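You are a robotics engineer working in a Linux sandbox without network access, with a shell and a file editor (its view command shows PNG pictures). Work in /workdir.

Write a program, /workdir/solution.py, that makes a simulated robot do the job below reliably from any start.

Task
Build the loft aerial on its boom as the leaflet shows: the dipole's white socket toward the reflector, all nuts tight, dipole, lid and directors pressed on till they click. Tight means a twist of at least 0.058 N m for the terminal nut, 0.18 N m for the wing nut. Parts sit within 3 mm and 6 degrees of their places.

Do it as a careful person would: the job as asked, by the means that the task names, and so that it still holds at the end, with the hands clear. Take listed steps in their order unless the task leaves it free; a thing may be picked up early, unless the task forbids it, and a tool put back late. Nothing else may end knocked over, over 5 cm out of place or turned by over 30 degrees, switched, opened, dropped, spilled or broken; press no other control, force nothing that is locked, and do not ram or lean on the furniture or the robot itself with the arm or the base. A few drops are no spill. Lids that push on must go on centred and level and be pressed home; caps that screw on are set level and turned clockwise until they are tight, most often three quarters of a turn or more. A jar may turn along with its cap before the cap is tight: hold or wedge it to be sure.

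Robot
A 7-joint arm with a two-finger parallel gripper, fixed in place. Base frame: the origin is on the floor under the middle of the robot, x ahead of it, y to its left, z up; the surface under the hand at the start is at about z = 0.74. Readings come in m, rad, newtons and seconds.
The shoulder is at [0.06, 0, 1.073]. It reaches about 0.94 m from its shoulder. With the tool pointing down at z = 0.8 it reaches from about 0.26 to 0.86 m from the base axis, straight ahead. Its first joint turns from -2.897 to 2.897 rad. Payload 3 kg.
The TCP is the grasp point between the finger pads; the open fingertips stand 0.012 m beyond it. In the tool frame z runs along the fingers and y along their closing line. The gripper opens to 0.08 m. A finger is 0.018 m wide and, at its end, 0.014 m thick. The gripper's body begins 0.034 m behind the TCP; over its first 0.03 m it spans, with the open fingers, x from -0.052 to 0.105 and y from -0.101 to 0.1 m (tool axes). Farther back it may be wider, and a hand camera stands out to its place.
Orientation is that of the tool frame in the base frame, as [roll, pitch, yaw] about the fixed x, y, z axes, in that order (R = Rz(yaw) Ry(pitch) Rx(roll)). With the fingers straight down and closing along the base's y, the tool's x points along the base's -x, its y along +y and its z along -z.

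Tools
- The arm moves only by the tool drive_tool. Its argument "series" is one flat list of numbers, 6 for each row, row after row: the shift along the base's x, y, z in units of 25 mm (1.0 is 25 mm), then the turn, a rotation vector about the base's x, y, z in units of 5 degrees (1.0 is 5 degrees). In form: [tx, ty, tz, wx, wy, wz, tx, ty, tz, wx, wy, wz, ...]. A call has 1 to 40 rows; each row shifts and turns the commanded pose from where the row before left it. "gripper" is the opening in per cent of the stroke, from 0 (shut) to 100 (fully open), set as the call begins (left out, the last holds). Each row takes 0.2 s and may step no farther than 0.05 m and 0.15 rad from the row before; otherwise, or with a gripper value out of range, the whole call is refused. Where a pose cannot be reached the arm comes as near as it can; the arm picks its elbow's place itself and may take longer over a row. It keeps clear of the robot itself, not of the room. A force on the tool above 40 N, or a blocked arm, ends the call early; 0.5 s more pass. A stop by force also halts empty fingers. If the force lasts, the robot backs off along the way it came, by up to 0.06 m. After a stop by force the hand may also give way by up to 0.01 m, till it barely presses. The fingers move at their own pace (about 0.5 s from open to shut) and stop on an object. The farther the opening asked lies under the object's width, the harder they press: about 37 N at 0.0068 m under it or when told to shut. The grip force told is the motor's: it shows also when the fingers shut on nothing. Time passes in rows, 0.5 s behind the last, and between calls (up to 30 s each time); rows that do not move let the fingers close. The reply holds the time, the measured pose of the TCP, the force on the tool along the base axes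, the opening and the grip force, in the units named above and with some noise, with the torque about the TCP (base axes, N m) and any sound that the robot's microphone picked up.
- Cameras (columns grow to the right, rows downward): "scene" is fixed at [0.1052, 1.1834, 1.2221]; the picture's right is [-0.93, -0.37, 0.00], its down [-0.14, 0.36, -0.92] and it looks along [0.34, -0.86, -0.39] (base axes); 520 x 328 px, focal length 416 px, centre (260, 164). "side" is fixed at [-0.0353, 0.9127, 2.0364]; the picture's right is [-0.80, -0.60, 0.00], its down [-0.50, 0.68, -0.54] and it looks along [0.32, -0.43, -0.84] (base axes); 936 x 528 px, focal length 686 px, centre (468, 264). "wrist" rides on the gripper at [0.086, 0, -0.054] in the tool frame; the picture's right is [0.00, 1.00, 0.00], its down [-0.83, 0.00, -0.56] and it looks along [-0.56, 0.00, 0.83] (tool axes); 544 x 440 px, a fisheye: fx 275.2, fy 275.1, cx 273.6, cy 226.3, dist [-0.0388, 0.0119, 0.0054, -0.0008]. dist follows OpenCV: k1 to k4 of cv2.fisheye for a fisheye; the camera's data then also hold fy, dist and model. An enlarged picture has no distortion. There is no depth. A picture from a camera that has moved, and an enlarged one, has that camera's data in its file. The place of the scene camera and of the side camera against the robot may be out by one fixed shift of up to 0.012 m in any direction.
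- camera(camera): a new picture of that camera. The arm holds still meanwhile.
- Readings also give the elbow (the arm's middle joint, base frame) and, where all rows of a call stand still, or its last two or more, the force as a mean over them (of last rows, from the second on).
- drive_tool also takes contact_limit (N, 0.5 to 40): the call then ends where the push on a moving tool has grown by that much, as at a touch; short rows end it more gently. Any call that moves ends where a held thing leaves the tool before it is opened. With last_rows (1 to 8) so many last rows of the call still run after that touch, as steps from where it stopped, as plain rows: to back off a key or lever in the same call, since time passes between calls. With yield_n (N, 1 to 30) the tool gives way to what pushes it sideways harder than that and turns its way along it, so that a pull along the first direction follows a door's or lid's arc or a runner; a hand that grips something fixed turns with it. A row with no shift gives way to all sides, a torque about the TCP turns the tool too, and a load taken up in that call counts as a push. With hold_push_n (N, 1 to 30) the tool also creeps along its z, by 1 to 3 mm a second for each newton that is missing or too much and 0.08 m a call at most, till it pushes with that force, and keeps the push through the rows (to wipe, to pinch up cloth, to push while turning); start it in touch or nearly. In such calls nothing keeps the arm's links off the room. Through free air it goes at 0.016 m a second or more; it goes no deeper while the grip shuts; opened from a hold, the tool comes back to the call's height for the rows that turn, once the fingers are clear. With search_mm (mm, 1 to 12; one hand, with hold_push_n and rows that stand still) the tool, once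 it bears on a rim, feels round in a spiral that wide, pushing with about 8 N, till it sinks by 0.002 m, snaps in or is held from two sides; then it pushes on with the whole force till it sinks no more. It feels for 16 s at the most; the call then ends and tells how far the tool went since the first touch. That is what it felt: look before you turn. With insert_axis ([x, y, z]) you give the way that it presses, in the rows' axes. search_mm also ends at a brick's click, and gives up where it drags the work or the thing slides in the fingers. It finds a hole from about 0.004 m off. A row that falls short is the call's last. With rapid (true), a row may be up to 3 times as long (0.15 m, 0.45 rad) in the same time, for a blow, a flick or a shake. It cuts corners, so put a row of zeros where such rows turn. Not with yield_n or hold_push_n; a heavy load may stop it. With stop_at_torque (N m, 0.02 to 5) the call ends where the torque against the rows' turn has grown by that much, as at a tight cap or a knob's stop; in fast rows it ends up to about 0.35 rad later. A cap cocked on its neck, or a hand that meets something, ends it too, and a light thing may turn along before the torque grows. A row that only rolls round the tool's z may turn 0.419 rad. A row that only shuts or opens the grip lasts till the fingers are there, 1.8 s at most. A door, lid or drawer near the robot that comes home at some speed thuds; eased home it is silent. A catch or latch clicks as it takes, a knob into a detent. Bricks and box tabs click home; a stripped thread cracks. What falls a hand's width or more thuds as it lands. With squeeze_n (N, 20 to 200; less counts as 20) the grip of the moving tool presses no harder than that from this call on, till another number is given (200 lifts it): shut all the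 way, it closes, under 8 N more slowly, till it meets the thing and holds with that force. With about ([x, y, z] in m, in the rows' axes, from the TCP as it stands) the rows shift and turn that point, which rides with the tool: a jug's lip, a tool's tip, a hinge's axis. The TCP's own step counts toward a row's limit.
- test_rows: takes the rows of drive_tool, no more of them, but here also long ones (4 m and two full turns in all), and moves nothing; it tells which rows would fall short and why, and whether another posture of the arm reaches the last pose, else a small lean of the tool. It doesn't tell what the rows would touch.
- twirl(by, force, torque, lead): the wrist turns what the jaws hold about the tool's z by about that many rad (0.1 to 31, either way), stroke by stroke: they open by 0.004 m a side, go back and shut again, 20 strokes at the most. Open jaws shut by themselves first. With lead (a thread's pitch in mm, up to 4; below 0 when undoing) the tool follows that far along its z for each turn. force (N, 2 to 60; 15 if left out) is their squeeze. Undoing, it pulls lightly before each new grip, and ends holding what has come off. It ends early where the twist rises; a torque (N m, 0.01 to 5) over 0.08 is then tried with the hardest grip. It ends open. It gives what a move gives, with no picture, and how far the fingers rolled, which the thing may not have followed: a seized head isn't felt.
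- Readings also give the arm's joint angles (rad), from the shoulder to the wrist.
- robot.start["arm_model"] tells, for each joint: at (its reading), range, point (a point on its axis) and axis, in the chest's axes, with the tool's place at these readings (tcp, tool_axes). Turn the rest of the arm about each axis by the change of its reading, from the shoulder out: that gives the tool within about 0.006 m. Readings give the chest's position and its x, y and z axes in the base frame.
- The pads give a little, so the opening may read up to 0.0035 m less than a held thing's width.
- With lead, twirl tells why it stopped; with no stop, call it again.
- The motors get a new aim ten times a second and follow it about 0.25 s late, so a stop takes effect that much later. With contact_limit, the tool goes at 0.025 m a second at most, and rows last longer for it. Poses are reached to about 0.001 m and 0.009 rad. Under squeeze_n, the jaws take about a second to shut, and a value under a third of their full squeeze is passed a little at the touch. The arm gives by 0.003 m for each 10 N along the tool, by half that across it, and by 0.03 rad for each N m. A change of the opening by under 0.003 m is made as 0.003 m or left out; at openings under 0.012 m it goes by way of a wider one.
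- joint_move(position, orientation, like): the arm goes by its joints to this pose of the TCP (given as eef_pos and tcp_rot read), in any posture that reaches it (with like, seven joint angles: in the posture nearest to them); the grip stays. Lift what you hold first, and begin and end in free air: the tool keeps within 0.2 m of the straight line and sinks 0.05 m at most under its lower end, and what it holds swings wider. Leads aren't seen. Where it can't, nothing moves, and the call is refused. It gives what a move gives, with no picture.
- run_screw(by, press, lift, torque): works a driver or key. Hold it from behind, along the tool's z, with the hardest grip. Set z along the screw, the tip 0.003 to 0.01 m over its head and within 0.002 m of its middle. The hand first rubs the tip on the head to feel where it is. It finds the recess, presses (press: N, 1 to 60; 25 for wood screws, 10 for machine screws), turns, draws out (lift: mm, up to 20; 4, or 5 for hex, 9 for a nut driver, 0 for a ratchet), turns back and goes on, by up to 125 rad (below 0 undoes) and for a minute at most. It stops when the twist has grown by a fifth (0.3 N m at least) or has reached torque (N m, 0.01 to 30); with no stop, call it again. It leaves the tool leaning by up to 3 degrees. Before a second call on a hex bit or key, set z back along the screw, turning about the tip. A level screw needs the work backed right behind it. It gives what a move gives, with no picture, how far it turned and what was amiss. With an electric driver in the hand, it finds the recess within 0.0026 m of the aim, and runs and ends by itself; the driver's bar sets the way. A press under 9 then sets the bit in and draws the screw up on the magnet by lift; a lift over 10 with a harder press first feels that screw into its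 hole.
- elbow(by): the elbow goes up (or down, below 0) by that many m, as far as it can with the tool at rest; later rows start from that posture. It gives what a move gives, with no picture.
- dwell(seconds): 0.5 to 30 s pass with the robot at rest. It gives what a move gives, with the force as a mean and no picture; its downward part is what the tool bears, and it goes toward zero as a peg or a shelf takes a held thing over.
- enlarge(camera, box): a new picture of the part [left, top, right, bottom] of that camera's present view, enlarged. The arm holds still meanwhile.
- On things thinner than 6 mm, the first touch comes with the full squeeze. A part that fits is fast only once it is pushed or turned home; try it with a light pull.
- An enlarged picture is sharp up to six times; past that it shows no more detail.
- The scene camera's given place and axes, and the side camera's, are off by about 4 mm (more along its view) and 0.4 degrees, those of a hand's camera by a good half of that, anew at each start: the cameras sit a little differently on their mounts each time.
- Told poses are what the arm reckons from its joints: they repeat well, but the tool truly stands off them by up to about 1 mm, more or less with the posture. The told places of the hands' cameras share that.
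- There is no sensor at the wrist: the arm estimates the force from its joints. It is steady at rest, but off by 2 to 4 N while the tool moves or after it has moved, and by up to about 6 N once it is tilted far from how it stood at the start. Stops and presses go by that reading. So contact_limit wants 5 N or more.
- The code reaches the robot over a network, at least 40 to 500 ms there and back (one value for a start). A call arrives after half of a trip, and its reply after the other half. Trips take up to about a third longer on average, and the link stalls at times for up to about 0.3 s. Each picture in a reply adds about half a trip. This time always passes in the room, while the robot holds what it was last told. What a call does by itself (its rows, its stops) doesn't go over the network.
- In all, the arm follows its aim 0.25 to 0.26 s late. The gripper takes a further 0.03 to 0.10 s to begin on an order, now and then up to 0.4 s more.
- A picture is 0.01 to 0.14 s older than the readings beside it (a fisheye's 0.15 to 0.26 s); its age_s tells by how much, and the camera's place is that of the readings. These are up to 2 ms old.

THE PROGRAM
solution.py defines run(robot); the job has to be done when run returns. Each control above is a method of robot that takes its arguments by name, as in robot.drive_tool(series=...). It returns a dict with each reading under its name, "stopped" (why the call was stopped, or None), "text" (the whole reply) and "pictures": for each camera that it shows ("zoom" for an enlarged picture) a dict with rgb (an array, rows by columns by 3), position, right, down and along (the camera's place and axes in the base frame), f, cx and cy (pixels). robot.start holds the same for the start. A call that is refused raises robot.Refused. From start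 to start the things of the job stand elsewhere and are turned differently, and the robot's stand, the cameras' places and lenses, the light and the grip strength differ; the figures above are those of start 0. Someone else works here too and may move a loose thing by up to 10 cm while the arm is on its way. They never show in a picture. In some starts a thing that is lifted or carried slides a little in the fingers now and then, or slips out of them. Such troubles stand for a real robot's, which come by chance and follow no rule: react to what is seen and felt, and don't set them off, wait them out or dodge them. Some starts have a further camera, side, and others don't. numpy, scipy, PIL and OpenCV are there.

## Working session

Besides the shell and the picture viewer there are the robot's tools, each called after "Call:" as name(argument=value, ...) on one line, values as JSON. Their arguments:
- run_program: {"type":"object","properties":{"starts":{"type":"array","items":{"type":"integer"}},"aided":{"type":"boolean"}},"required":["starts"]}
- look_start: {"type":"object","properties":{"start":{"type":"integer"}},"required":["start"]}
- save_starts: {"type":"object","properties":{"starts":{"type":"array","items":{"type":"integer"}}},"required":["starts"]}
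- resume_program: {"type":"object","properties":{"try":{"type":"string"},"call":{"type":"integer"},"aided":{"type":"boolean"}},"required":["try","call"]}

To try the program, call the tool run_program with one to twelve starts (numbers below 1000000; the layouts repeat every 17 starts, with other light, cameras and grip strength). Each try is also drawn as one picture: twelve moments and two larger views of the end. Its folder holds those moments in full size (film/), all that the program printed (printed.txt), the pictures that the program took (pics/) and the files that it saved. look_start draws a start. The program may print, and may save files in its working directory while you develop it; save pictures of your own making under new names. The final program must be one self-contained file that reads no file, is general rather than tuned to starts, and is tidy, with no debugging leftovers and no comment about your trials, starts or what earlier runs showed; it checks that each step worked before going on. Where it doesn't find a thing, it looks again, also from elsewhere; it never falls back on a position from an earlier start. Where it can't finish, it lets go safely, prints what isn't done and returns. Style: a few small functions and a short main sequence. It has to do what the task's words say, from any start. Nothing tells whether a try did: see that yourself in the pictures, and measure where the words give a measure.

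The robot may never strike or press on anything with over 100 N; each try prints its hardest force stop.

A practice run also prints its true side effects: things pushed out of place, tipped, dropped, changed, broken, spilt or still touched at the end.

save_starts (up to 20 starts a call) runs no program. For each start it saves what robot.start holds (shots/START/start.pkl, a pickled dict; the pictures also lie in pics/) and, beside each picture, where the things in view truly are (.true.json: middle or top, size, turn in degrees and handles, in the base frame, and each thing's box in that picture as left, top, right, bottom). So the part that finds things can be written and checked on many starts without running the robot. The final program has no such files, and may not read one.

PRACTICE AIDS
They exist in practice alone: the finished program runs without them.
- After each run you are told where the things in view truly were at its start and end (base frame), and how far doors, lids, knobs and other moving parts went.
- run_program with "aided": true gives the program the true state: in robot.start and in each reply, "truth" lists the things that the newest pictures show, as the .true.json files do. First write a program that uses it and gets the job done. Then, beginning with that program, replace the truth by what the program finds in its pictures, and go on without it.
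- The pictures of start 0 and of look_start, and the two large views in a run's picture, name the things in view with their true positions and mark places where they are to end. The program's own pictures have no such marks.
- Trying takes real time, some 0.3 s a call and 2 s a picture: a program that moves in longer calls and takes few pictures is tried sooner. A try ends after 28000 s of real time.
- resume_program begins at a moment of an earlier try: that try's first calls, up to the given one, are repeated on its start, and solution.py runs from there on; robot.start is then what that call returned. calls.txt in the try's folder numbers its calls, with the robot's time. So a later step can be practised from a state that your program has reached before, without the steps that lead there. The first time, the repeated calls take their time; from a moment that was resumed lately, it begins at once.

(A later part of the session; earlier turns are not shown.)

```bash
cd /workdir; cat src/d_arm.py src/e_bench.py
```

```text
# ---------------------------------------------------------------- the arm

ELBOW_RANGE, WRIST_FROM_SHOULDER = (0.52, 2.99), 0.225


class Trouble(Exception):
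    """Something did not go as planned."""


class NoWay(Trouble):
    """No move was found, and none was made."""


class Bump(Trouble):
    """The hand or its load has met something that was not thought to be there."""


class Kinematics:
    """Works on many postures at once; poses are in the base frame."""

    def __init__(self, start):
        model = start["arm_model"]
        chest = np.array(start["chest position"])
        self.at, self.axes = np.array(model["at"]), np.array(model["axis"])
        self.axes /= np.linalg.norm(self.axes, axis=1, keepdims=True)
        self.low, self.high = np.array(model["range"]).T
        self.low[3], self.high[3] = ELBOW_RANGE
        self.points = np.array(model["point"]) + chest
        self.tool = told_pose(start)
        self.cross = np.cross(np.eye(3), self.axes[:, None])

    def forward(self, q):
        """Tool poses, and each joint's axis and a point on it."""
        R, p, axes, points = np.tile(np.eye(3), (len(q), 1, 1)), np.zeros((len(q), 3)), [], []
        for angle, axis, point, K in zip((q - self.at).T[:, :, None, None], self.axes, self.points, self.cross):
            axes.append(R @ axis)
            points.append(R @ point + p)
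            R = R @ (np.eye(3) + np.sin(angle) * K + (1 - np.cos(angle)) * (K @ K))
            p = points[-1] - R @ point
        T = np.tile(np.eye(4), (len(q), 1, 1))
        T[:, :3, :3], T[:, :3, 3] = R, p
        return T @ self.tool, np.stack(axes, 1), np.stack(points, 1)

    def solve(self, goals, q, steps, ease=0.0):
        """Moves postures q toward the goals by least joint motion, as the arm itself does; with
        ease, also toward an upright elbow and the middle of the ranges. Tells which arrived."""
        q = np.array(q, float)
        for step in range(steps + 1):
            T, axes, points = self.forward(q)
            spin = Rotation.from_matrix(goals[:, :3, :3] @ T[:, :3, :3].transpose(0, 2, 1)).as_rotvec()
            error = np.hstack([goals[:, :3, 3] - T[:, :3, 3], 0.3 * spin])
            if step == steps:
                return q, np.linalg.norm(error, axis=1) < 1.5 * MM
            J = np.concatenate([np.cross(axes, T[:, None, :3, 3] - points), 0.3 * axes], 2)
            drift = -ease * (step < steps - 5) * self.strain_slope(q)
            wanted = error - np.einsum("nji,nj->ni", J, drift)
            move = J @ np.linalg.solve(J.transpose(0, 2, 1) @ J + 1e-4 * np.eye(6), wanted[:, :, None])
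            move = move[:, :, 0] + drift
            q += move / np.maximum(1, np.abs(move).max(1, keepdims=True) / 0.4)
            q = np.clip(q, self.low + 0.03, self.high - 0.03)

    def strain(self, q):
        """Grows toward the joints' limits, a stretched elbow and a straight wrist."""
        near_limit = np.maximum(0, 1 - np.minimum(q - self.low, self.high - q) / 0.4).sum(1)
        return 3 * near_limit + 3 * np.maximum(0, 1 - q[:, 3]) + 3 * np.maximum(0, 0.4 - q[:, 5])

    def strain_slope(self, q):
        spent = (2 * q - self.low - self.high) / (self.high - self.low)
        return 2 * spent ** 7 + q * (0, 0, 0.6, 0, 0.1, 0, 0)

    def postures(self, goals, wrist=0.0):
        """An easy posture for each goal, with the wrist rolled about so far, and whether it reaches
        it with room to rise past the shoulder."""
        bearing = np.arctan2(goals[:, 1, 3], goals[:, 0, 3] - self.points[0, 0])
        q = np.outer(bearing, np.eye(7)[0]) + (0, 0.3, 0, 2.0, wrist, 0.9, 0)
        q[:, 6] = bearing - wrist - np.arctan2(-goals[:, 0, 1], goals[:, 1, 1])
        middle = (self.low[6] + self.high[6]) / 2
        q[:, 6] = np.clip((q[:, 6] - middle + np.pi) % (2 * np.pi) - np.pi + middle, self.low[6], self.high[6])
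        q, reached = self.solve(goals, q, 30, ease=0.3)
        wrists = self.forward(q)[2][:, 5] - self.points[0]
        reached &= np.hypot(wrists[:, 0], wrists[:, 1]) > WRIST_FROM_SHOULDER
        return q, reached & (self.solve(shift(z=0.1) @ goals, q, 10)[1] | (goals[:, 2, 3] > TABLE_Z + 0.15))

    def lifts(self, T, posture, heights):
        """The postures for a pose as it is raised to each of the heights, or as near as it gets. It
        is drawn in or out if it must be."""
        outward, least_bend = turn(Z, heading(T[:3, 3]))[:3, 0], min(0.75, posture[3] - 0.01)
        for z in heights:
            goals = np.array([shift(*step * outward) @ raised(T, z) for step in (0, -0.02, 0.03, -0.05, 0.07, -0.1)])
            q, reached = self.solve(goals, [posture] * len(goals), 12)
            reached &= q[:, 3] > least_bend
            posture = q[reached.argmax()] if reached.any() else posture
            yield posture


def told_pose(reading):
    T = shift(*reading["eef_pos"])
    T[:3, :3] = Rotation.from_euler("xyz", reading["tcp_rot"]).as_matrix()
    return T


def between(A, B, step=0.04, degrees=7.0):
    """Poses on the straight way from A (left out) to B."""
    distance, angle = gap(A, B)
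    count = int(max(1, np.ceil(distance / step), np.ceil(angle / degrees)))
    way = np.r_[B[:3, 3] - A[:3, 3], rotvec(B @ inv(A))]
    return [shift(*(A[:3, 3] + k * way[:3])) @ nudge(np.r_[0, 0, 0, k * way[3:]]) @ shift(*-A[:3, 3]) @ A
            for k in np.arange(1, count + 1) / count]


class Arm:
    """The robot's calls in terms of poses."""

    def __init__(self, robot):
        self.robot, self.reading = robot, robot.start
        self.kinematics = Kinematics(robot.start)
        self.aim = self.tool
        self.lens = robot.start["pictures"]["wrist"]
        self.told_mount = inv(self.tool) @ camera_pose(self.lens)
        self.correction, self.table_colour, self.snaps = np.eye(4), None, 0

    tool = property(lambda self: told_pose(self.reading))
    joints = property(lambda self: np.array(self.reading["joint angles"]))
    opening = property(lambda self: self.reading["gripper_width"])
    mount = property(lambda self: self.told_mount @ self.correction)

    def call(self, name, **arguments):
        try:
            self.reading = getattr(self.robot, name)(**arguments)
        except self.robot.Refused as refusal:
            raise Trouble(f"the robot refused a move ({refusal})") from refusal
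        self.aim = self.tool
        self.snaps += bool(re.search(r"heard:.*(snap|click)", self.reading["text"]))
        return self.reading

    def drive(self, poses, rest=0, **options):
        """Runs rows through the poses, then rows that stand still. True if nothing stopped it."""
        poses = [self.aim] + list(poses)
        rows = [np.r_[(b - a)[:3, 3] / 0.025, np.degrees(rotvec(b @ inv(a))) / 5] for a, b in zip(poses, poses[1:])]
        rows += [np.zeros(6)] * rest
        for first in range(0, len(rows), 40):
            reading = self.call("drive_tool", series=np.ravel(rows[first:first + 40]).tolist(), **options)
            if reading["stopped"] or re.search("out of reach|leant on", reading["text"]):
                return False
        if gap(self.tool, poses[-1])[0] < 1.5 * MM:
            self.aim = poses[-1]
        return True

    def move(self, *goals, step=0.04, degrees=7.0, **options):
        stops = (self.aim,) + goals
        return self.drive([T for a, b in zip(stops, stops[1:]) for T in between(a, b, step, degrees)], **options)

    def settle(self, goal, point=(0, 0, 0), within=0.35 * MM, **options):
        """Goes to a nearby pose and trims away, at a point of the tool, what the joints' coarse steps leave over."""
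        free = self.move(goal, step=0.01, **options)
        for _ in range(3):
            error = apply(goal, point) - apply(self.tool, point)
            if not free or (np.linalg.norm(error[:2]) < within and abs(error[2]) < 2 * within):
                break
            free = self.move(shift(*0.7 * error) @ self.aim, **options)
        return free

    def grip(self, opening, **options):
        return self.drive([], rest=4, gripper=float(np.clip(opening / 0.08 * 100, 0, 100)), **options)

    def swing(self, goal, posture):
        """Goes by the joints, to the posture nearest to the one given."""
        self.call("joint_move", position=goal[:3, 3].tolist(), like=posture.tolist(),
                  orientation=Rotation.from_matrix(goal[:3, :3]).as_euler("xyz").tolist())

    def picture(self, box):
        zoom = self.robot.enlarge(camera="wrist", box=[int(v) for v in box])["pictures"]["zoom"]
        view = View(zoom, camera_pose(zoom) @ inv(self.told_mount), self.opening, self.table_colour)
        view.camera = view.told @ self.correction
        return view

    def look(self, points, margin=0.01):
        """An enlarged picture that takes in the points."""
        q = apply(inv(self.tool @ self.mount), np.atleast_2d(points))
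        off_axis = np.hypot(q[:, 0], q[:, 1]) + 1e-9
        angle = np.arctan2(off_axis, q[:, 2])
        radius = self.lens["f"] * angle * np.polyval(np.r_[self.lens["dist"][::-1], 1], angle ** 2)
        pixels = q[:, :2] * (radius / off_axis)[:, None] + (self.lens["cx"], self.lens["cy"])
        low, high = pixels.min(0), pixels.max(0)
        half = np.maximum((high - low) / 2 + margin * self.lens["f"] / np.linalg.norm(q, axis=1).mean(), 40)
        size = np.array(self.lens["rgb"].shape[1::-1])
        middle = np.clip((low + high) / 2, 80, size - 80)
        return self.picture(np.r_[np.maximum(middle - half, 30), np.minimum(middle + half, size - 30)])


# ---------------------------------------------------------------- keeping clear of things

ROLLED_OVER = 1.9
TRAVEL_HEIGHTS = np.array((0.05, 0.08, 0.13, 0.18, 0.24, 0.31, 0.38, 0.46))


class Part:
    """A part's pose is None while it is not known, and its grasp is None unless it is in the hand.
    It may have tumbled into any of its rests, or lean on something; a glimpse needs a closer look."""

    def __init__(self, kind):
        self.kind, self.shape, self.pose, self.grasp, self.mounted = kind, kind.shape, None, None, False
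        self.failures, self.source, self.last_spot, self.vain_searches = [], None, None, 0
        self.tumbled = self.leans = self.glimpsed = False

    middle = property(lambda self: apply(self.pose, self.kind.middle))

    def lose(self, spot):
        self.pose, self.grasp, self.mounted, self.leans, self.last_spot = None, None, False, False, spot

    def setbacks(self, tool):
        """The cost of trying again near poses of the tool that have failed: too high after two failures."""
        count = sum(distance < 0.008 and angle < 12 for distance, angle in (gap(tool, T) for T in self.failures))
        return (0.0, 2.0, np.inf)[min(count, 2)]


class Bench:
    """What is known to stand where, in the base frame. Part n is meant for step n."""

    def __init__(self, boom):
        self.boom, self.leaflet, self.parts = boom, None, [Part(kind) for kind, _ in STEPS]
        self.in_work = None

    @property
    def table(self):
        """The boom's frame, let down onto the table."""
        return self.boom @ shift(z=-BOOM_HEIGHT)

    def seat(self, part):
        return self.boom @ STEPS[self.parts.index(part)][1]

    def loose(self):
        return [part for part in self.parts if part.pose is not None and not part.mounted]

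    def missing(self):
        return [part for part in self.parts if part.pose is None]

    def fixtures(self):
        return [(BOOM, self.boom), (NEXT_TABLE, self.table)] + [(LEAFLET, self.leaflet)] * (self.leaflet is not None)

    def things(self, without=None):
        return self.fixtures() + [(part.shape, part.pose) for part in self.parts if part is not without and part.pose is not None]

    def room(self, without=None):
        return Room(self.table, self.things(without), 0.1 if self.missing() else 0.016)

    def room_ahead(self, part):
        """The room as it will be when the part's step comes."""
        earlier = self.parts[:self.parts.index(part)]
        later = [(other.shape, other.pose) for other in self.parts[len(earlier) + 1:] if other.pose is not None]
        return Room(self.table, self.fixtures() + later + [(other.shape, self.seat(other)) for other in earlier])


class Room:
    """Tells how much room the hand, its load and the forearm have among some things."""

    def __init__(self, table, things, headroom=0.016):
        self.table, self.to_table, self.headroom = table, inv(table), headroom
        self.cloud = np.vstack([apply(pose, shape.cloud) for shape, pose in things]).astype(np.float32)
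        self.tree = cKDTree(self.cloud)

    def over_table(self, shape, T):
        return apply(self.to_table @ T, shape.corners)[:, 2].min()

    def set_down(self, shape, T):
        return shift(z=-self.over_table(shape, T)) @ T

    def around(self, shape, T, most=0.02):
        to_walls = ((WALL_X, WALL_Y) - apply(self.to_table @ T, shape.corners)[:, :2]).min()
        return min(to_walls, shape.clearance((self.cloud - np.float32(T[:3, 3])) @ np.float32(T[:3, :3]), most))

    def forearm_clear(self, kinematics, postures, margin=0.016):
        """For each posture, whether the balls that stand for the arm's links keep clear."""
        tools, axes, joints = kinematics.forward(postures)
        wrist, along, across = joints[:, 5], axes[:, 4], axes[:, 5]
        spots = np.stack([tools[:, :3] @ (0, 0, -0.19, 1), tools[:, :3] @ (0, 0, -0.255, 1), wrist, wrist + 0.075 * across,
                          wrist + 0.055 * across - 0.11 * along, wrist - 0.22 * along, joints[:, 3]], 1)
        x, y, z = apply(self.to_table, spots).transpose(2, 0, 1)
        return (np.minimum.reduce([WALL_X - x, WALL_Y - y, z, self.tree.query(spots)[0]]) > 0.064 + margin).all(1)

    def passable(self, bodies, poses, margin):
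        """Whether the bodies, each a shape with its pose in the tool, keep a margin at all the tool's poses."""
        return all(self.around(shape, T @ held, margin) >= margin for T in poses for shape, held in bodies)


def route(arm, room, goal, posture, bodies):
    """The poses along the lowest clear way from above the hand to above a goal, and their postures."""
    kinematics, heights = arm.kinematics, room.table[2, 3] + TRAVEL_HEIGHTS
    for margin in (0.016, 0.009, 0.002):
        for first, last in zip(kinematics.lifts(arm.aim, arm.joints, heights), kinematics.lifts(goal, posture, heights)):
            postures = np.linspace(first, last, 2 + int(np.abs((last - first) * (3, 3, 2, 2, 1, 1, 1)).max() / 0.1))
            middle = list(kinematics.forward(postures)[0])
            lowest = min(room.over_table(shape, T @ held) for T in middle for shape, held in bodies)
            slants = [T for low, high in ((arm.aim, middle[0]), (goal, middle[-1]))
                      if np.linalg.norm((high - low)[:2, 3]) > 0.01 for T in between(low, high, 0.012)]
            if (lowest > room.headroom and room.forearm_clear(kinematics, postures, margin).all()
                    and room.passable(bodies, middle, margin) and room.passable(bodies, slants, 0.002)):
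                if margin < 0.016: log('   narrow', margin, middle[-1][2, 3])
                return middle, postures
    raise NoWay("there is no clear way for the hand")


def by_rows(arm, poses, postures, goal):
    """Follows a route in rows, and at its end brings the elbow to where it was planned."""
    if not arm.move(*thinned([arm.aim] + poses + [goal])[1:-1]):
        return False
    with contextlib.suppress(Trouble):
        for posture in np.linspace(arm.joints, postures[-1], 1 + int(np.abs(arm.joints - postures[-1]).max() / 0.3 + 0.2))[1:]:
            arm.swing(poses[-1], posture)
    return not arm.reading["stopped"]


def by_joints(arm, poses, postures, _):
    """Follows a route posture by posture."""
    arm.move(poses[0])
    for T, posture in list(zip(poses, postures))[:0:-3][::-1]:
        if not arm.reading["stopped"]:
            arm.swing(T, posture)
    return not arm.reading["stopped"]


def travel(arm, room, goal, posture, load=()):
    """Takes the hand to a pose in free air; by the joints if the wrist has to roll over or the rows fall short."""
    bodies = [(hand_shape(round(arm.opening / MM)), np.eye(4)), *load]
    for follow in (by_rows, by_joints)[int(max(abs(posture[4]), abs(arm.joints[4])) > ROLLED_OVER):]:
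        if follow is by_joints: log('   by joints', arm.joints, posture)
        if follow(arm, *route(arm, room, goal, posture, bodies), goal) and arm.move(goal):
            return
        if arm.reading["stopped"]:
            break
    reason = (arm.reading["stopped"] or "out of reach").split(";")[0]
    raise (Bump if "force" in reason else Trouble)(f"a move fell short ({reason})")


def thinned(poses):
    """Leaves out the poses that lie close to the one before."""
    kept = poses[:2]
    for T, following in zip(poses[2:-2], poses[3:-1]):
        distance, angle = gap(kept[-1], following)
        if distance > 0.045 or angle > 8:
            kept.append(T)
    return kept + poses[-2:]


def viewpoint(arm, room, target, distance, side, blockers):
    """A reachable, clear pose from which the camera sees the target, as nearly from that side as
    may be, with its posture."""
    lens = arm.mount @ turn(X, 10) @ shift(z=distance)
    poses = np.array([T @ shift(*-lens[:3, 3]) for yaw in range(0, 360, 20) for lean in (-55, -45, -34, -24, -10, 10)
                      for T in [pointing_down(target, yaw, lean)]])
    postures, reached = arm.kinematics.postures(poses)
    eyes = (poses @ arm.mount)[:, :3, 3]
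    off_side = np.arccos(np.clip((eyes - target) @ side / distance / np.linalg.norm(side), -1, 1))
    cost = 3 * off_side + 0.3 * np.abs(postures - arm.joints).sum(1) + arm.kinematics.strain(postures)
    for shape, T in blockers:
        if np.linalg.norm(apply(T, shape.corners) - target, axis=1).min() < 0.3:
            cost += [3 * shape.hides(apply(inv(T), [target]), apply(inv(T), eye), 0.012)[0] for eye in eyes]
    reached &= room.forearm_clear(arm.kinematics, postures)
    for i in np.flatnonzero(reached)[np.argsort(cost[reached])]:
        if room.passable([(hand_shape(80), np.eye(4))], [poses[i], shift(z=0.05) @ poses[i]], 0.02):
            return poses[i], postures[i]
    raise NoWay("the camera cannot get a sight of the place")
```

```bash
cd /workdir; cat src/f_find.py
```

```text
# ---------------------------------------------------------------- finding things

def spot_boom(view, height):
    """The best place in a wide view for a bright bar of the boom's length: (score, pose)."""
    grey = np.log(view.smooth.min(2) + 10)
    cells = np.arange(-0.6, 0.6, 0.003)
    along = np.r_[[-0.5] * 10, [1.0] * 171, [-0.5] * 10].astype(np.float32) / 171
    best = (0.0, None)
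    for yaw in np.arange(0, 180, 1.0):
        frame = shift(*view.camera[:2, 3], height) @ turn(Z, yaw)
        level = view.top_view(grey, frame, cells)
        sides = np.maximum(np.roll(level, 6, 0), np.roll(level, -6, 0))
        ridge = np.clip((level - sides) / 0.5, 0, 1) * (np.minimum(np.roll(level, 8, 0), np.roll(level, -8, 0)) > 0)
        score = cv2.sepFilter2D(ridge, -1, along, np.ones(3, np.float32) / 3, borderType=cv2.BORDER_CONSTANT)
        row, column = np.unravel_index(score.argmax(), score.shape)
        if score[row, column] > best[0]:
            best = score[row, column], frame @ shift(cells[column], cells[row])
    return best


def find_boom(arm):
    """Looks over the table from high up, first where the fixed camera is aimed. The stud's end of
    the boom is the one on the robot's left."""
    scene = camera_pose(arm.robot.start["pictures"]["scene"])
    aimed_at = scene[:3, 3] + scene[:3, 2] * (TABLE_Z - scene[2, 3]) / scene[2, 2]
    for offset in (15, 40, -5, 65, 25, 5):
        bearing = heading(aimed_at) + offset
        goal = pointing_down(apply(turn(Z, bearing), (0.6, 0, 1.22)), bearing, -15)
        arm.swing(goal, arm.kinematics.postures(goal[None])[0][0])
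        view = arm.picture((70, 30, 474, 300))
        score, middle = spot_boom(view, TABLE_Z + BOOM_HEIGHT)
        if score > 0.85:
            boom = middle @ turn(Z, 180 * (np.cross(middle[:3, 3], middle[:3, 0])[2] > 0)) @ shift(-0.198)
            values, _ = fit(lambda at: [(view, BOOM, on_table(boom, at), view.fingers())], (0.01, 0.01, 1e-5, 0.02), (8, 4, 2, 1))
            return on_table(boom, values)
    raise Trouble("the boom was not found")


def on_table(T, values):
    """The pose shifted along the base's axes and turned about the upright through it."""
    return shift(*(T[:3, 3] + values[:3])) @ turn(Z, np.degrees(values[3])) @ shift(*-T[:3, 3]) @ T


def calibrate(arm, bench):
    """Finds the boom's pose and the camera's true place on the hand, from pictures of the fingers
    and of the boom with the hand rolled three ways."""
    views = []
    for x, rolls in ((0.05, (1.2, -0.9, -3.0)), (0.35, (-3.0, -0.9, 1.2))):
        spot = apply(bench.boom, (x, -0.02, 0.22))
        posture = arm.kinematics.postures(pointing_down(spot, heading(spot))[None])[0][0]
        for posture[6] in rolls:
            arm.swing(arm.kinematics.forward(posture[None])[0][0], posture)
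            views.append(arm.look(apply(bench.boom, [(x - 0.11, 0, 0), (x + 0.11, 0, 0)]), 0.02))
    fingers = [arm.look(apply(arm.tool, (0, 0.047 * s, 0)), 0.02) for s in SIDES]

    def scene(values):
        for view in views + fingers:
            view.camera = view.told @ nudge(values[4:])
        boom = on_table(bench.boom, values)
        return ([(view, BOOM, boom, view.fingers()) for view in views]
                + [(view, FINGER, T, []) for view in fingers for _, T in view.fingers()])

    spread = (0.01, 0.01, 0.00015, 0.02) + (0.004,) * 3 + (0.005,) * 3
    values, _ = fit(lambda values: scene(values)[:len(views)], spread, (5, 3, 1.5, 0.7))
    values, share = fit(scene, spread, (1.5, 0.7, 0.3, 0.15, 0.1), values)
    bench.boom, arm.correction = on_table(bench.boom, values), nudge(values[4:])
    arm.table_colour = np.median([view.middle_colour for view in views], axis=0)
    return share


class Sighting:
    """A place where a kind of part explains a picture's colours: over an area (m2) in all, and so
    well (up to 1) for the share of it that is in sight. Its edges are the share that was found, and
    its weight is what all that speaks for it."""

    def __init__(self, kind, pose, area, quality, in_sight):
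        self.kind, self.pose, self.area, self.quality, self.in_sight = kind, pose, area, quality, in_sight
        self.edges = self.weight = 0.0

    sure = property(lambda self: self.in_sight > 0.5 and self.edges > 0.5 and self.quality + self.edges > 1.15)


def stencil(kind, T, eye, frame, cells):
    """The part as the eye sees it against the frame's plane, in three layers: the faces of its own
    colour, its tubes, and a rim round it where its colour should not be. A standing screen mirrors the table."""
    labels, eye, T = np.zeros((len(cells),) * 2, np.uint8), apply(inv(frame), eye), inv(frame) @ T
    looks = {**LOOKS_LIKE, "mirror": "mirror" if upright(T) else "light"}
    solids = [(apply(T, solid), looks.get(c, c)) for solid, c in zip(kind.shape.solids, kind.shape.colours)]
    for points, colour in sorted(solids, key=lambda solid: solid[0][:, 2].max() - (solid[1] == "mirror")):
        cast = eye[:2] + (points[:, :2] - eye[:2]) * eye[2] / np.maximum(eye[2] - points[:, 2:], 0.01)
        fill(labels, (cast - cells[0]) / (cells[1] - cells[0]), {kind.colour: 1, "tube": 2}.get(colour, 3))
    rim = cv2.dilate(labels, np.ones((7, 7))).astype(bool) & (labels == 0)
    return np.dstack([labels == 1, labels == 2, rim]).astype(np.float32)


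def search(view, open_sight, table, kind, rest, spot, reach):
    """The best sighting, within a reach of a spot, of a kind of part in one of its rests, and the best
    one with it facing the other way."""
    cell = np.clip(kind.radius / 45, 0.5 * MM, 5 * MM)
    own, grey = view.colour(kind.colour), view.colour("light")
    evidence = np.dstack([2 * own - 1, 1.3 * grey - 0.3, -own, np.ones_like(own)]) * open_sight[..., None]
    frame = shift(*spot[:2], table[2, 3] + 0.01)
    slant = np.linalg.norm((view.eye - spot)[:2]) / (view.eye - spot)[2]
    size = int((kind.radius + slant * (kind.shape.high - kind.shape.low)[2]) / cell) + 4
    slack = int(reach / cell) + 1
    laid = view.top_view(evidence, frame, cell * np.arange(-size - slack, size + slack + 1))
    colours, sight = np.ascontiguousarray(laid[..., :3]), laid[..., 3]

    def attempt(yaw):
        T = shift(*spot[:2], table[2, 3]) @ turn(Z, yaw) @ rest
        layers = stencil(kind, T, view.eye, frame, cell * np.arange(-size, size + 1))
        scores = cv2.matchTemplate(colours, layers, cv2.TM_CCORR)
        row, column = np.unravel_index(scores.argmax(), scores.shape)
        body = layers[..., 0] + 0.6 * layers[..., 1]
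        seen = (body * sight[row:row + len(body), column:column + len(body)]).sum()
        return Sighting(kind, shift(cell * (column - slack), cell * (row - slack)) @ T, scores.max() * cell ** 2,
                        scores.max() / (seen + 1), seen / (body.sum() + 1))

    def polished(yaws):
        return max((attempt(yaw + step) for yaw in yaws[:3] for step in (0, -5, -2.5, 2.5, 5)), key=lambda found: found.area)

    span = 360 // (len(kind.twins) if abs(rest[2, 2]) > 0.99 else 1)
    ranked = sorted(range(0, span, 10), key=lambda yaw: -attempt(yaw).area)
    opposite = [yaw for yaw in ranked if span == 360 and abs(wrap(yaw - ranked[0])) > 90]
    return [polished(yaws) for yaws in ([yaw for yaw in ranked if yaw not in opposite], opposite) if yaws]


def about_middle(kind, T, values):
    """The pose shifted and turned about the part's middle, along and about the base's axes."""
    middle = apply(T, kind.middle)
    return shift(*middle) @ nudge(values) @ shift(*-middle) @ T


def upright(T):
    return bool(T[2, 2] > 0.94)


def refine(view, kind, T, blockers, reach=3.0, rise=0.05):
    """Fits a part that rests on the table to the view's edges, within a reach along the table and a
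    rise across it (mm)."""
    def pose(values):
        return about_middle(kind, T, np.r_[values[:3], 0, 0, values[3]])

    values, share = fit(lambda at: [(view, kind.shape, pose(at), view.hand() + blockers)],
                        (reach * MM, reach * MM, rise * MM, 0.1), np.geomspace(reach / 2, 0.35, 4))
    return pose(values * (1, 1, 0, 1)), share


def identify(view, bench, others, kinds, tumbled, spot, reach):
    """The likeliest sighting near a spot of one of the kinds, in a usual rest unless it has tumbled."""
    open_sight = view.uncovered(others + view.hand())
    sightings = [sighting for kind in kinds for rest in kind.rests[:None if kind in tumbled else kind.usual]
                 for sighting in search(view, open_sight, bench.table, kind, rest, spot, reach + 0.4 * kind.radius)]
    most = max(sighting.area * (sighting.in_sight > 0.5) for sighting in sightings)
    likely = [sighting for sighting in sightings if sighting.area > 0.7 * most and sighting.quality > 0.25]
    for sighting in likely:
        sighting.pose, sighting.edges = refine(view, sighting.kind, sighting.pose, others, max(3.0, 40 * sighting.kind.radius))
        seen_edges = len(outline(view, sighting.kind.shape, sighting.pose, others))
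        sighting.weight = sighting.area * (sighting.edges - 0.5) * seen_edges
    log('   hyp', [(s.kind.name[:3], round(np.degrees(np.arccos(np.clip(s.pose[2, 2], -1, 1)))), round(57 * s.pose[2, 0]), round(float(s.area * 1e4), 1), round(float(s.quality), 2), round(s.edges, 2), round(float(s.weight * 1e2), 1)) for s in sightings if s.edges])
    return max(sightings, key=lambda sighting: (sighting.sure, sighting.weight))


def spot_leaflet(view, bench):
    """The leaflet's pose as a wide view shows it, or None."""
    spot, open_sight = apply(bench.table, (0.2, 0.29, 0)), view.uncovered(bench.things() + view.hand())
    for reach in (0.14, 0.06, 0.03, 0.02):
        found = search(view, open_sight, bench.table, SHEET, SHEET.rests[0], spot, reach)[0]
        spot = apply(found.pose, SHEET.middle) * (1, 1, 0) + spot * Z
    pose, share = refine(view, SHEET, found.pose, bench.things(), 10.0)
    log('leaflet', found.quality, found.in_sight, share, check(SHEET, pose))
    return pose if found.quality > 0.6 and found.in_sight > 0.6 and share > 0.6 else None


def on_bench(bench, kind, points):
    """Whether the middle of such a part may be at the points. The large ones may reach over to
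    the next table, which holds other things."""
    x, y, _ = apply(inv(bench.table), points).T
    return (x > (-0.5 if kind.radius > 0.1 else -0.35)) & (x < WALL_X - 0.01) & (y > TABLE_FRONT) & (y < WALL_Y - 0.01)


def patches(view, bench, kind):
    """The middles of the unexplained patches of a kind's colour, the largest first."""
    cell, frame = 0.002, bench.table @ shift(0.2, 0.0, 0.01)
    cells = np.arange(-0.7, 0.7, cell)
    laid = view.top_view(view.colour(kind.colour) * view.uncovered(bench.things() + view.hand()), frame, cells)
    _, _, stats, middles = cv2.connectedComponentsWithStats(np.uint8(cv2.GaussianBlur(laid, (0, 0), 1.0) > 0.5))
    areas = stats[1:, cv2.CC_STAT_AREA] * cell ** 2
    spots = apply(frame, np.c_[middles[1:] * cell + cells[0], np.zeros(len(areas))])
    likely = (areas > 0.0035 * kind.radius) & on_bench(bench, kind, spots)
    return spots[likely][np.argsort(-areas[likely])]


def in_view(view, part, blockers):
    """The share of a part that a view should show."""
    points = apply(part.pose, part.shape.cloud)
    shown = view.shows(view.project(points))
    for shape, T in view.hand() + blockers:
        shown[shown] = ~shape.hides(apply(inv(T), points[shown]), apply(inv(T), view.eye))
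    return shown.mean()


def notice(view, bench):
    """Forgets the loose parts that the view shows to be gone, and finds in it those that are missing."""
    for part in bench.loose():
        others = bench.things(part)
        if in_view(view, part, others) > 0.7:
            pose, share = refine(view, part.kind, part.pose, others)
            if share <= 0.5: log('FORGET', part.kind.name, share, check(part.kind, part.pose))
            part.pose = pose
            if share <= 0.5:
                part.lose(part.middle)
    for kinds in LOOK_ALIKES:
        tried = []
        while len(tried) < 10 and (missing := {part.kind: part for part in bench.missing() if part.kind in kinds}):
            spots = [spot for spot in patches(view, bench, kinds[-1]) if all(np.linalg.norm(spot - t) > 0.01 for t in tried)]
            if not spots:
                break
            tried.append(spots[0])
            tumbled = {part.kind for part in bench.missing() if part.tumbled}
            found = identify(view, bench, bench.things(), kinds, tumbled, spots[0], 0.008)
            log('   try', found.kind.name, found.sure, found.quality, found.in_sight, found.edges, apply(inv(bench.table), spots[0])[:2])
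            if found.sure and found.kind in missing and on_bench(bench, found.kind, apply(found.pose, found.kind.middle)):
                part = missing[found.kind]
                part.pose, part.glimpsed = found.pose, found.in_sight < 0.8
                log('found', found.kind.name, found.quality, found.in_sight, found.edges, check(found.kind, found.pose))


# ---------------------------------------------------------------- finding a part that lies on or against other things

def colour_volume(views, kind, others, corner, cell, size):
    """For each cell of a block of space, how far the views agree (-1 to 1) that it holds something
    of a kind's colour, or a tube."""
    grid = corner + cell * np.moveaxis(np.indices(size), 0, -1).reshape(size[0], -1, 3)
    total = 0.0
    for view in views:
        evidence = np.dstack([2 * view.colour(name) - 0.8 for name in (kind.colour, "light")])
        evidence *= view.uncovered(others + view.hand())[..., None]
        total += cv2.remap(evidence, view.project(grid).astype(np.float32), None, cv2.INTER_LINEAR) - 0.2
    volume = gaussian_filter(total.reshape(*size, 2) / len(views), (0.7, 0.7, 0.7, 0))
    return volume - 0.8 * gaussian_filter(np.maximum(volume, 0), (3, 3, 3, 0))


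def coloured_points(kind, rng):
    """Points about a part's middle on its solids of its own colour (layer 0) and on its tubes (layer 1)."""
    found = []
    for solid, colour in zip(kind.shape.solids, kind.shape.colours):
        look = {**LOOKS_LIKE, "mirror": "light"}.get(colour, colour)
        if look in (kind.colour, "tube"):
            points = rng.choice(face_points(ConvexHull(solid), 0.7 * MM), int(np.ptp(solid, axis=0).max() / MM * 10))
            found.append(np.c_[points - kind.middle, np.full(len(points), look == "tube")])
    chosen = rng.permutation(np.vstack(found))[:160]
    return np.float32(chosen[:, :3]), np.int32(chosen[:, 3])


def guess_poses(views, kind, others, spot, reach=0.2, cell=0.003):
    """Poses, unlike each other, in which a part would fill the cells of its colour round a spot."""
    corner, size = np.r_[spot[:2] - reach, TABLE_Z - cell], (int(2 * reach / cell),) * 2 + (int(0.18 / cell),)
    volume, rng = colour_volume(views, kind, others, corner, cell, size), np.random.default_rng(0)
    points, layers = coloured_points(kind, rng)

    def score(turns, middles):
        cells = (points @ np.float32(turns.as_matrix()).transpose(0, 2, 1) + np.float32(middles - corner)[:, None]) / cell
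        i, j, k = np.moveaxis(np.clip(np.int32(cells + 0.5), 0, np.int32(size) - 1), -1, 0)
        return np.where(k > 0, volume[i, j, k, layers], -1).mean(1)

    filled = corner + cell * np.argwhere(volume[..., 0] >= volume[..., 0].max() - 0.5 * abs(volume[..., 0].max()))
    turns = Rotation.random(60000, random_state=0)
    middles = rng.choice(filled, len(turns)) - turns.apply(rng.choice(points[layers == 0], len(turns)))
    best = np.argsort(-score(turns, middles))[:600]
    for spread in np.geomspace(2, 0.15, 24):
        copies, steps = np.repeat(best, 20), spread * rng.normal(size=(20 * len(best), 6))
        steps[::20] = 0
        turns = turns[copies] * Rotation.from_rotvec(steps[:, 3:] * np.minimum(0.6, 0.02 / np.ptp(points, axis=0)[[1, 0, 1]]))
        middles = middles[copies] + 0.006 * steps[:, :3]
        scores = score(turns, middles)
        best = scores.reshape(-1, 20).argmax(1) + 20 * np.arange(len(best))
    poses = []
    for i in best[np.argsort(-scores[best])]:
        T = nudge(np.r_[middles[i], turns[i].as_rotvec()]) @ shift(*-kind.middle)
        gaps = (gap(T, other @ twin) for other in poses for twin in kind.twins)
        if len(poses) < 32 and all(distance > 0.008 or angle > 15 for distance, angle in gaps):
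            poses.append(T)
    return poses


def find_in_space(views, bench, part, spot):
    """Gives the part the pose near a spot that best fits its edges to several views, whichever way
    up and on whatever it lies, if there is a good one."""
    kind, others, room, most = part.kind, bench.things(part), bench.room(part), 0.0
    for guess in guess_poses(views, kind, others + [(FLOOR, bench.table)], spot):
        values, share = fit(lambda at: [(view, kind.shape, about_middle(kind, guess, at), view.hand() + others) for view in views],
                            (6 * MM,) * 3 + (0.4,) * 3, (4, 3, 2, 1.2, 0.7, 0.35))
        pose = about_middle(kind, guess, values)
        over_table = room.over_table(kind.shape, pose)
        weight = (share - 0.7) * sum(len(outline(view, kind.shape, pose, view.hand() + others)) for view in views)
        if share > 0.55: log('   space', kind.name, round(share, 2), round(weight), round(over_table * 1000, 1), round(room.around(kind.shape, pose) * 1000, 1), check(kind, pose))
        borne = abs(min(over_table, room.around(kind.shape, pose))) < 5 * MM
        if weight > most and borne and on_bench(bench, kind, apply(pose, kind.middle)):
            off_rest = min(np.abs(np.abs(pose[2, :3]) - np.abs(rest[2, :3])).max() for rest in kind.rests)
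            part.pose, part.leans, most = pose, bool(over_table > 2.5 * MM or off_rest > 0.07), weight
```

```bash
cd /workdir; cat src/g_plan.py
```

```text
# ---------------------------------------------------------------- choosing grasps and places

STANDOFF, TIP_GAP, EDGE_ROOM, MARGINS = 0.035, 1.2 * MM, 0.12, (7 * MM, 2.5 * MM)
FREE_X, FREE_Y = (-0.285, 0.76), (-0.195, 0.26)
ELBOW_ROOM = Shape([("air", post(0, 0, (0, 1), 140))], 2.0)
CARRY_LEANS, TURN_LEANS = (0, -18, 16, -30, 32, -40, -50), (-52, -48, -25, 0, 30, 34)
# From how far off (degrees) a part falls into its upright rest or into another one, where that is unusual.
LANDING_TILTS = {(BOARD, True): (4, 8, 12, 55, 68), (WING_NUT, True): (4, 8, 12, 24, 35.5), (DIPOLE, False): (1, 3)}


class Station:
    """A pose of the tool at the work with the arm's posture, and the ways from there into free air
    for the hand with its load and for the empty hand."""

    def __init__(self, tool, posture, laden, empty):
        self.tool, self.posture, self.laden, self.empty = tool, posture, laden, empty

    def follow(self, values):
        """Shifts and turns the station along with its part."""
        change = on_table(self.tool, values) @ inv(self.tool)
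        self.tool, self.laden, self.empty = change @ self.tool, change @ self.laden, change @ self.empty


class Grasp:
    """The tool's pose in a part's frame, and the opening to come and go with. A grasp for turning
    the part has a landing: the part's pose as it is set down, and as it then settles."""

    def __init__(self, hold, tool, cost, margin, landing=None):
        self.hold, self.tool, self.cost, self.margin, self.landing = hold, tool, cost, margin, landing
        self.opening = min(0.08, hold.width + 0.004 + 1.2 * margin)
        self.hand = hand_shape(round(self.opening / MM))

    def fits(self, part, closing_hand):
        points = apply(inv(self.tool), part.shape.cloud)
        return self.hand.clearance(points, 2 * MM) > MM and closing_hand.clearance(points, MM) > 0


def rough_holds(room, part):
    """Holds made up for a part as it lies: level ones across its top, at places along its length
    and in directions taken from the boom's."""
    cloud, count = apply(part.pose, np.vstack([part.shape.cloud, part.shape.corners])), int(part.shape.high[1] / 0.02)
    for y in 0.0185 * np.arange(-count, count + 1):
        spans = []
        for angle in heading(room.table[:3, 0]) + np.arange(0, 180, 15):
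            frame = shift(*apply(part.pose, part.kind.middle + y * Y)) @ turn(Z, angle)
            slab = apply(inv(frame), cloud)
            slab = slab[np.abs(slab[:, 1]) < 0.0095]
            slab = slab[slab[:, 2] > slab[:, 2].max(initial=-1) - 0.02] / MM
            if len(slab) and np.ptp(slab[:, 0]) < 72:
                spans.append((np.ptp(slab[:, 0]), inv(part.pose) @ frame @ shift(*(slab.min(0) + slab.max(0)) / 2 * MM)))
        for width, T in spans:
            twist = 5 + np.degrees(np.arctan2(width - min(span[0] for span in spans), 18))
            yield Hold(T[:3, 3] / MM, T[:3, 0], width, slack=10, twist=twist)


def grasps_at(room, part, pose, holds, leans, margin):
    """The ways of putting the hand to those of the holds that are level, clear of the table and of
    the part itself. Where the hand leans most, it may also stop short of a rough hold."""
    grasps = []
    for hold, side, lean in itertools.product(holds, SIDES, leans):
        across, hand = side * pose[:3, :3] @ hold.axis, hand_shape(round(hold.width / MM) + 2)
        for short in (0, 4 * MM, 7 * MM)[:3 if hold.rough and lean < -35 else 1] * bool(abs(across[2]) < 0.15):
            tool = pointing_down(apply(pose, hold.point) + short * np.cross(across, Z), heading(across) - 90, lean)
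            rise = max(0.0, TIP_GAP - room.over_table(hand, tool))
            off_middle = np.linalg.norm((hold.point - part.kind.middle)[:2])
            cost = abs(lean) / 40 + hold.twist / 10 + off_middle / 0.04 + rise / 0.01 + short / 0.002
            grasp = Grasp(hold, inv(pose) @ shift(z=rise) @ tool, cost, margin)
            if rise <= hold.slack and grasp.fits(part, hand):
                grasps.append(grasp)
    return grasps


def way_out(room, tool, hand, margin, sideways=False, load=None, beside=None):
    """The shortest clear way between a pose at the work and one with open air above, or None. A
    part, given as its shape with its pose, may go along as a load or stay beside the hand."""
    checks = [(room, [(hand, np.eye(4))], margin)]
    if beside:
        checks.append((Room(room.table, [beside]), [(hand, np.eye(4))], 0.0))
    if not all(among.passable(bodies, [tool], least) for among, bodies, least in checks):
        return None
    if load:
        checks.append((room, [(load[0], inv(tool) @ load[1])], np.clip(room.around(*load) - MM, -2 * MM, 0.5 * MM)))
    bearings = np.r_[heading(tool[:3, 1]) + (90, 270), heading(room.table[:3, 0]) + np.arange(0, 360, 45)]
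    steps = [np.zeros(3), -0.025 * tool[:3, 2]][::1 if load else -1]
    steps += [length * turn(Z, angle)[:3, 0] for length in (0.03, 0.06, 0.1, 0.15) * sideways for angle in bearings]
    lift = 3 * MM * Z * bool(load)
    for step in steps:
        way = [shift(*offset) @ tool for offset in (lift, step + lift, step + (STANDOFF - step[2]) * Z)]
        poses = between(way[0], way[1], 0.005) + between(way[1], way[2], 0.005) + between(way[2], shift(z=0.13) @ way[2], 0.012)
        if all(among.passable(bodies, poses[::-1], least) for among, bodies, least in checks):
            return way
    return None


def reachable(kinematics, room, tools, costs=0.0, wrists=(0.0,)):
    """Index and posture for those of the tool's poses that the arm can take, the easiest first."""
    for wrist in wrists if len(tools) else ():
        postures, reached = kinematics.postures(np.array(tools), wrist)
        reached &= room.forearm_clear(kinematics, postures)
        totals = np.where(reached, kinematics.strain(postures) + costs, np.inf)
        yield from ((i, postures[i]) for i in np.argsort(totals) if totals[i] < np.inf)


def pickups(kinematics, room, part, pose, grasps, sideways=True):
    """Those of the grasps that can be made and left with the part, best first, each with its station.
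    For rough holds, the last resort, the wrist may be rolled over."""
    tools = [pose @ grasp.tool for grasp in grasps]
    costs = [grasp.cost + part.setbacks(tool) for grasp, tool in zip(grasps, tools)]
    wrists = (0.0, -2.3, 2.3) if any(grasp.hold.rough for grasp in grasps) else (0.0,)
    for i, posture in reachable(kinematics, room, tools, costs, wrists):
        grasp, tool = grasps[i], tools[i]
        empty = way_out(room, tool, grasp.hand, grasp.margin, sideways, beside=(part.shape, pose))
        if laden := empty and way_out(room, tool, grasp.hand, grasp.margin, sideways, load=(part.shape, pose)):
            yield grasp, Station(tool, posture, laden, empty)


def plan_mount(kinematics, bench, room, part, pose, margin):
    """A firm grasp for an upright part with its station at the table, and its pose on the seat with
    the arm's posture there; or None."""
    firm = [hold for hold in part.kind.holds if hold.firm and upright(pose)]
    for grasp, source in pickups(kinematics, room, part, pose, grasps_at(room, part, pose, firm, [0], margin)):
        seats = bench.seat(part) @ part.kind.twins
        for i, posture in sorted(reachable(kinematics, room, seats @ grasp.tool), key=lambda found: abs(found[1][6] + 1.3)):
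            if way_out(room, seats[i] @ grasp.tool, hand_shape(round(grasp.hold.width / MM) + 3), 0.3 * MM):
                return grasp, source, seats[i], posture
    return None


def turns_to(room, part, pose, rest, margin):
    """Grasps by which a part can be turned so nearly into another of its rests that it falls into it."""
    found, up = [], pose[:3, :3] @ rest[2, :3]
    tilts = np.array(LANDING_TILTS.get((part.kind, upright(rest)), (4, 8, 12)))
    for grasp in grasps_at(room, part, pose, part.kind.holds, TURN_LEANS + (-12,) * (part.kind is DIPOLE), margin):
        axis = (pose @ grasp.tool)[:3, 1]
        angle = np.degrees(np.arctan2(np.cross(up, Z) @ axis, up[2]))
        for tilt in np.sign(angle) * tilts if abs(axis @ up) < 0.3 else ():
            tipped = room.set_down(part.shape, about_middle(part.kind, pose, np.r_[0, 0, 0, axis * np.radians(angle - tilt)]))
            pivot = min(apply(tipped, part.shape.corners), key=lambda corner: corner[2])
            settled = room.set_down(part.shape, shift(*pivot) @ turn(axis, tilt) @ shift(*-pivot) @ tipped)
            tool = tipped @ grasp.tool
            fingertips = apply(room.to_table @ tool, box((-0.009, 0.009), (0,), (0.012,)))[:, 2].min()
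            rise = max(0.0, TIP_GAP - fingertips)
            cost = grasp.cost + abs(tilt) / 8 + tool[2, 2]
            new = Grasp(grasp.hold, inv(tipped) @ shift(z=rise) @ tool, cost, margin, (tipped, settled))
            lowest = min(room.over_table(new.hand, T @ new.tool) for T in (pose, tipped))
            falls_free = new.hand.clearance(apply(inv(tipped @ new.tool) @ settled, part.shape.cloud), MM) > 0.5 * MM
            if tool[2, 2] < -0.5 and rise <= new.hold.slack and lowest > 0.8 * TIP_GAP and new.fits(part, new.hand) and falls_free:
                found.append(new)
                break
    return found


def laid_down(room, part, grasp):
    """The pose in which a part is put down: as it lay or, if it leaned on something, as low as the hand can lay it."""
    axis, poses = (part.pose @ grasp.tool)[:3, 1], []
    for angle in np.radians(range(-60, 61, 5)) if part.leans else [0]:
        T = room.set_down(part.shape, about_middle(part.kind, part.pose, np.r_[0, 0, 0, axis * angle]))
        if angle == 0 or (T @ grasp.tool)[2, 2] < -0.7:
            poses.append(shift(z=max(0.0, 0.8 * TIP_GAP - room.over_table(grasp.hand, T @ grasp.tool))) @ T)
    return min(poses, key=lambda T: apply(T, part.kind.middle)[2])


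def places(rooms, part, pose, near, slop):
    """Moves of a pose to free places on the table, by a shift and a turn about the upright, each
    with its cost. Roomy places away from tall things and the table's edge, and near to a point, come
    first. The part may land off its place by a slop."""
    cell, table, middle = 0.005, rooms[0].table, apply(pose, part.kind.middle)
    local = apply(inv(table), np.vstack([room.cloud for room in rooms]))
    xs, ys = (np.arange(low, high, cell) for low, high in (FREE_X, FREE_Y))

    def distances(points):
        free = np.uint8(np.histogram2d(*points[:, :2].T, bins=(xs, ys))[0] == 0)
        grid = cell * cv2.distanceTransform(free, cv2.DIST_L2, 3).T
        return lambda spots: cv2.remap(grid, np.float32((spots[..., :2] - (xs[0], ys[0])) / cell), None, cv2.INTER_NEAREST)

    from_things, from_tall_things = distances(local), distances(local[(local[:, 2] > 0.045) & (local[:, 2] < 0.15)])
    spots = np.stack(np.meshgrid(xs[::4], ys[::4], [0.0]), -1).reshape(-1, 3)
    points = apply(table, spots)
    spot_costs = (np.maximum(0, 0.12 - from_tall_things(spots[None])[0]) / 0.025 + np.linalg.norm(points - near, axis=1) / 0.25
                  + np.maximum(0, np.abs(np.linalg.norm(points[:, :2], axis=1) - 0.56) - 0.15) / 0.04
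                  + np.maximum(0, TABLE_FRONT + EDGE_ROOM - spots[:, 1]) / 0.015)
    footprint = (apply(pose, part.shape.cloud[::len(part.shape.cloud) // 60 + 1]) - middle) @ table[:3, :3]
    found = []
    for yaw in range(-180, 180, 20):
        gaps = from_things(spots[:, None] + apply(turn(Z, yaw), footprint)).min(1) - slop
        costs = spot_costs + np.maximum(0, 0.05 - gaps) / 0.015 + abs(yaw) / 240
        found += [(cost, yaw, *point[:2]) for cost, point in zip(costs[gaps > 0.015], points[gaps > 0.015])]
    for cost, yaw, x, y in sorted(found):
        yield cost, shift(x, y) @ turn(Z, yaw) @ shift(*-middle[:2])


def plan_place(kinematics, rooms, part, grasp, near, leads_on):
    """A station for setting the held part down so that the work leads on from there, and the
    part's pose there; or None."""
    tipped, settled = grasp.landing or [laid_down(rooms[0], part, grasp)] * 2
    moves, tried = places(rooms, part, settled, near, part.kind.radius * np.sin(np.radians(grasp.hold.twist))), []
    while len(tried) < 30 and (batch := list(itertools.islice(moves, 300))):
        tools = [move @ tipped @ grasp.tool for _, move in batch]
        for i, posture in reachable(kinematics, rooms[0], tools, [cost for cost, _ in batch]):
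            pose = batch[i][1] @ settled
            if any(distance < 0.045 and angle < 30 for distance, angle in (gap(pose, T) for T in tried)):
                continue
            held = part.shape, batch[i][1] @ tipped
            if laden := way_out(rooms[0], tools[i], grasp.hand, grasp.margin + 3 * MM, load=held):
                empty = way_out(rooms[0], tools[i], grasp.hand, grasp.margin, beside=held)
                if empty and leads_on(pose):
                    return Station(tools[i], posture, laden, empty), pose
                tried.append(pose)
    return None


def off_the_edge(kinematics, room, station, bodies):
    """A pose close over a station's way out, as much farther from the table's edge as is wise and clear."""
    start = station.laden[-1]
    lack = TABLE_FRONT + EDGE_ROOM - apply(room.to_table, start[:3, 3])[1]
    for length, rise in itertools.product(np.arange(lack, 0.015, -0.02), (0.0, 0.02)):
        end = shift(*length * room.table[:3, 1] + rise * Z) @ start
        postures, reached = kinematics.solve(np.array([end, shift(z=0.1) @ end]), [station.posture] * 2, 12)
        way = between(start, end, 0.008) + between(end, shift(z=0.13) @ end, 0.012)
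        if reached.all() and room.forearm_clear(kinematics, postures).all() and room.passable(bodies, way, MARGINS[0]):
            return end
    return start


def plan_shift(kinematics, rooms, part, grasps, leads_on):
    """One of the grasps with its stations for taking the part to a place from which the work leads
    on, and the part's pose there; or None."""
    for grasp, source in itertools.islice(pickups(kinematics, rooms[0], part, part.pose, grasps), 4):
        if found := plan_place(kinematics, rooms, part, grasp, source.laden[-1][:3, 3], leads_on):
            return grasp, source, *found
    return None


def on_wing_tips(table, T):
    """The pose that a lying wing nut takes when its wings are pressed down."""
    rest = WING_NUT.rests[-1]
    return shift(*apply(T, WING_NUT.middle)[:2], table[2, 3]) @ turn(Z, heading(T[:3, 2]) - heading(rest[:3, 2])) @ rest


def plan_levelling(kinematics, room, part):
    """A station with the fingertips just over the wings of a wing nut that has rolled on to one wing; or None."""
    if part.kind is WING_NUT and abs(part.pose[2, 0]) > 0.15:
        spot = np.r_[apply(part.pose, (0, 0, 0.0235))[:2], room.table[2, 3] + 0.018]
        tools = [pointing_down(spot, heading(part.pose[:3, 2]) + yaw) for yaw in (0, 180)]
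        for i, posture in reachable(kinematics, room, tools, [part.setbacks(tool) for tool in tools]):
            if way := way_out(room, shift(z=0.01) @ tools[i], hand_shape(17), MARGINS[1], sideways=True):
                if room.passable([(hand_shape(17), np.eye(4))], [tools[i]], MARGINS[1]):
                    return Station(tools[i], posture, way, way)
    return None


def plan_preparation(kinematics, bench, part, away_from=None):
    """The next move toward the part's standing upright where it can be taken for mounting."""
    room, ahead, pose, roomy = bench.room(part), bench.room_ahead(part), part.pose, MARGINS[0] + 2 * MM
    rooms = [room, ahead] + ([Room(room.table, [(ELBOW_ROOM, shift(*away_from.middle))])] if away_from else [])

    def better_rests(T):
        return [rest for rest in part.kind.rests[:1 if part.kind is WING_NUT else None] if rest[2, 2] > T[2, 2] + 0.02]

    def leads_on(T):
        if part.leans:
            return True
        if upright(T):
            return plan_mount(kinematics, bench, ahead, part, T, roomy)
        T = on_wing_tips(bench.table, T) if part.kind is WING_NUT else T
        return any(any(pickups(kinematics, ahead, part, T, turns_to(ahead, part, T, rest, roomy), False))
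                   for rest in better_rests(T))

    def options():
        for rest, margin in itertools.product([] if part.leans else better_rests(pose), MARGINS):
            yield turns_to(room, part, pose, rest, margin)
        for margin in MARGINS:
            yield grasps_at(room, part, pose, part.kind.holds, CARRY_LEANS, margin)
        for margin in (*MARGINS, MM):
            yield grasps_at(room, part, pose, rough_holds(room, part), CARRY_LEANS, margin)

    return next(filter(None, (plan_shift(kinematics, rooms, part, grasps, leads_on) for grasps in options())), None)


def plan_progress(kinematics, bench, part):
    """The part with the plan of its preparation or, if it is hemmed in, a neighbour with a plan for moving it away."""
    gaps = {other: cKDTree(apply(other.pose, other.shape.cloud)).query(part.middle)[0] for other in bench.loose()}
    for other in sorted(gaps, key=lambda other: (other is not part, gaps[other])):
        if gaps[other] < ELBOW_ROOM.high[0] and (plan := plan_preparation(kinematics, bench, other, None if other is part else part)):
            return other, plan
    return part, None


def stays_in_reach(kinematics, bench, part):
    """Whether the part lies on the table and can still be lifted straight up when its step comes:
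    by an upright hand, if it has to be turned anyway."""
    ahead, leans = bench.room_ahead(part), CARRY_LEANS if upright(part.pose) else [0]
    grasps = [] if part.leans else grasps_at(ahead, part, part.pose, part.kind.holds, leans, MARGINS[0])
    return any(pickups(kinematics, ahead, part, part.pose, grasps, False))
```

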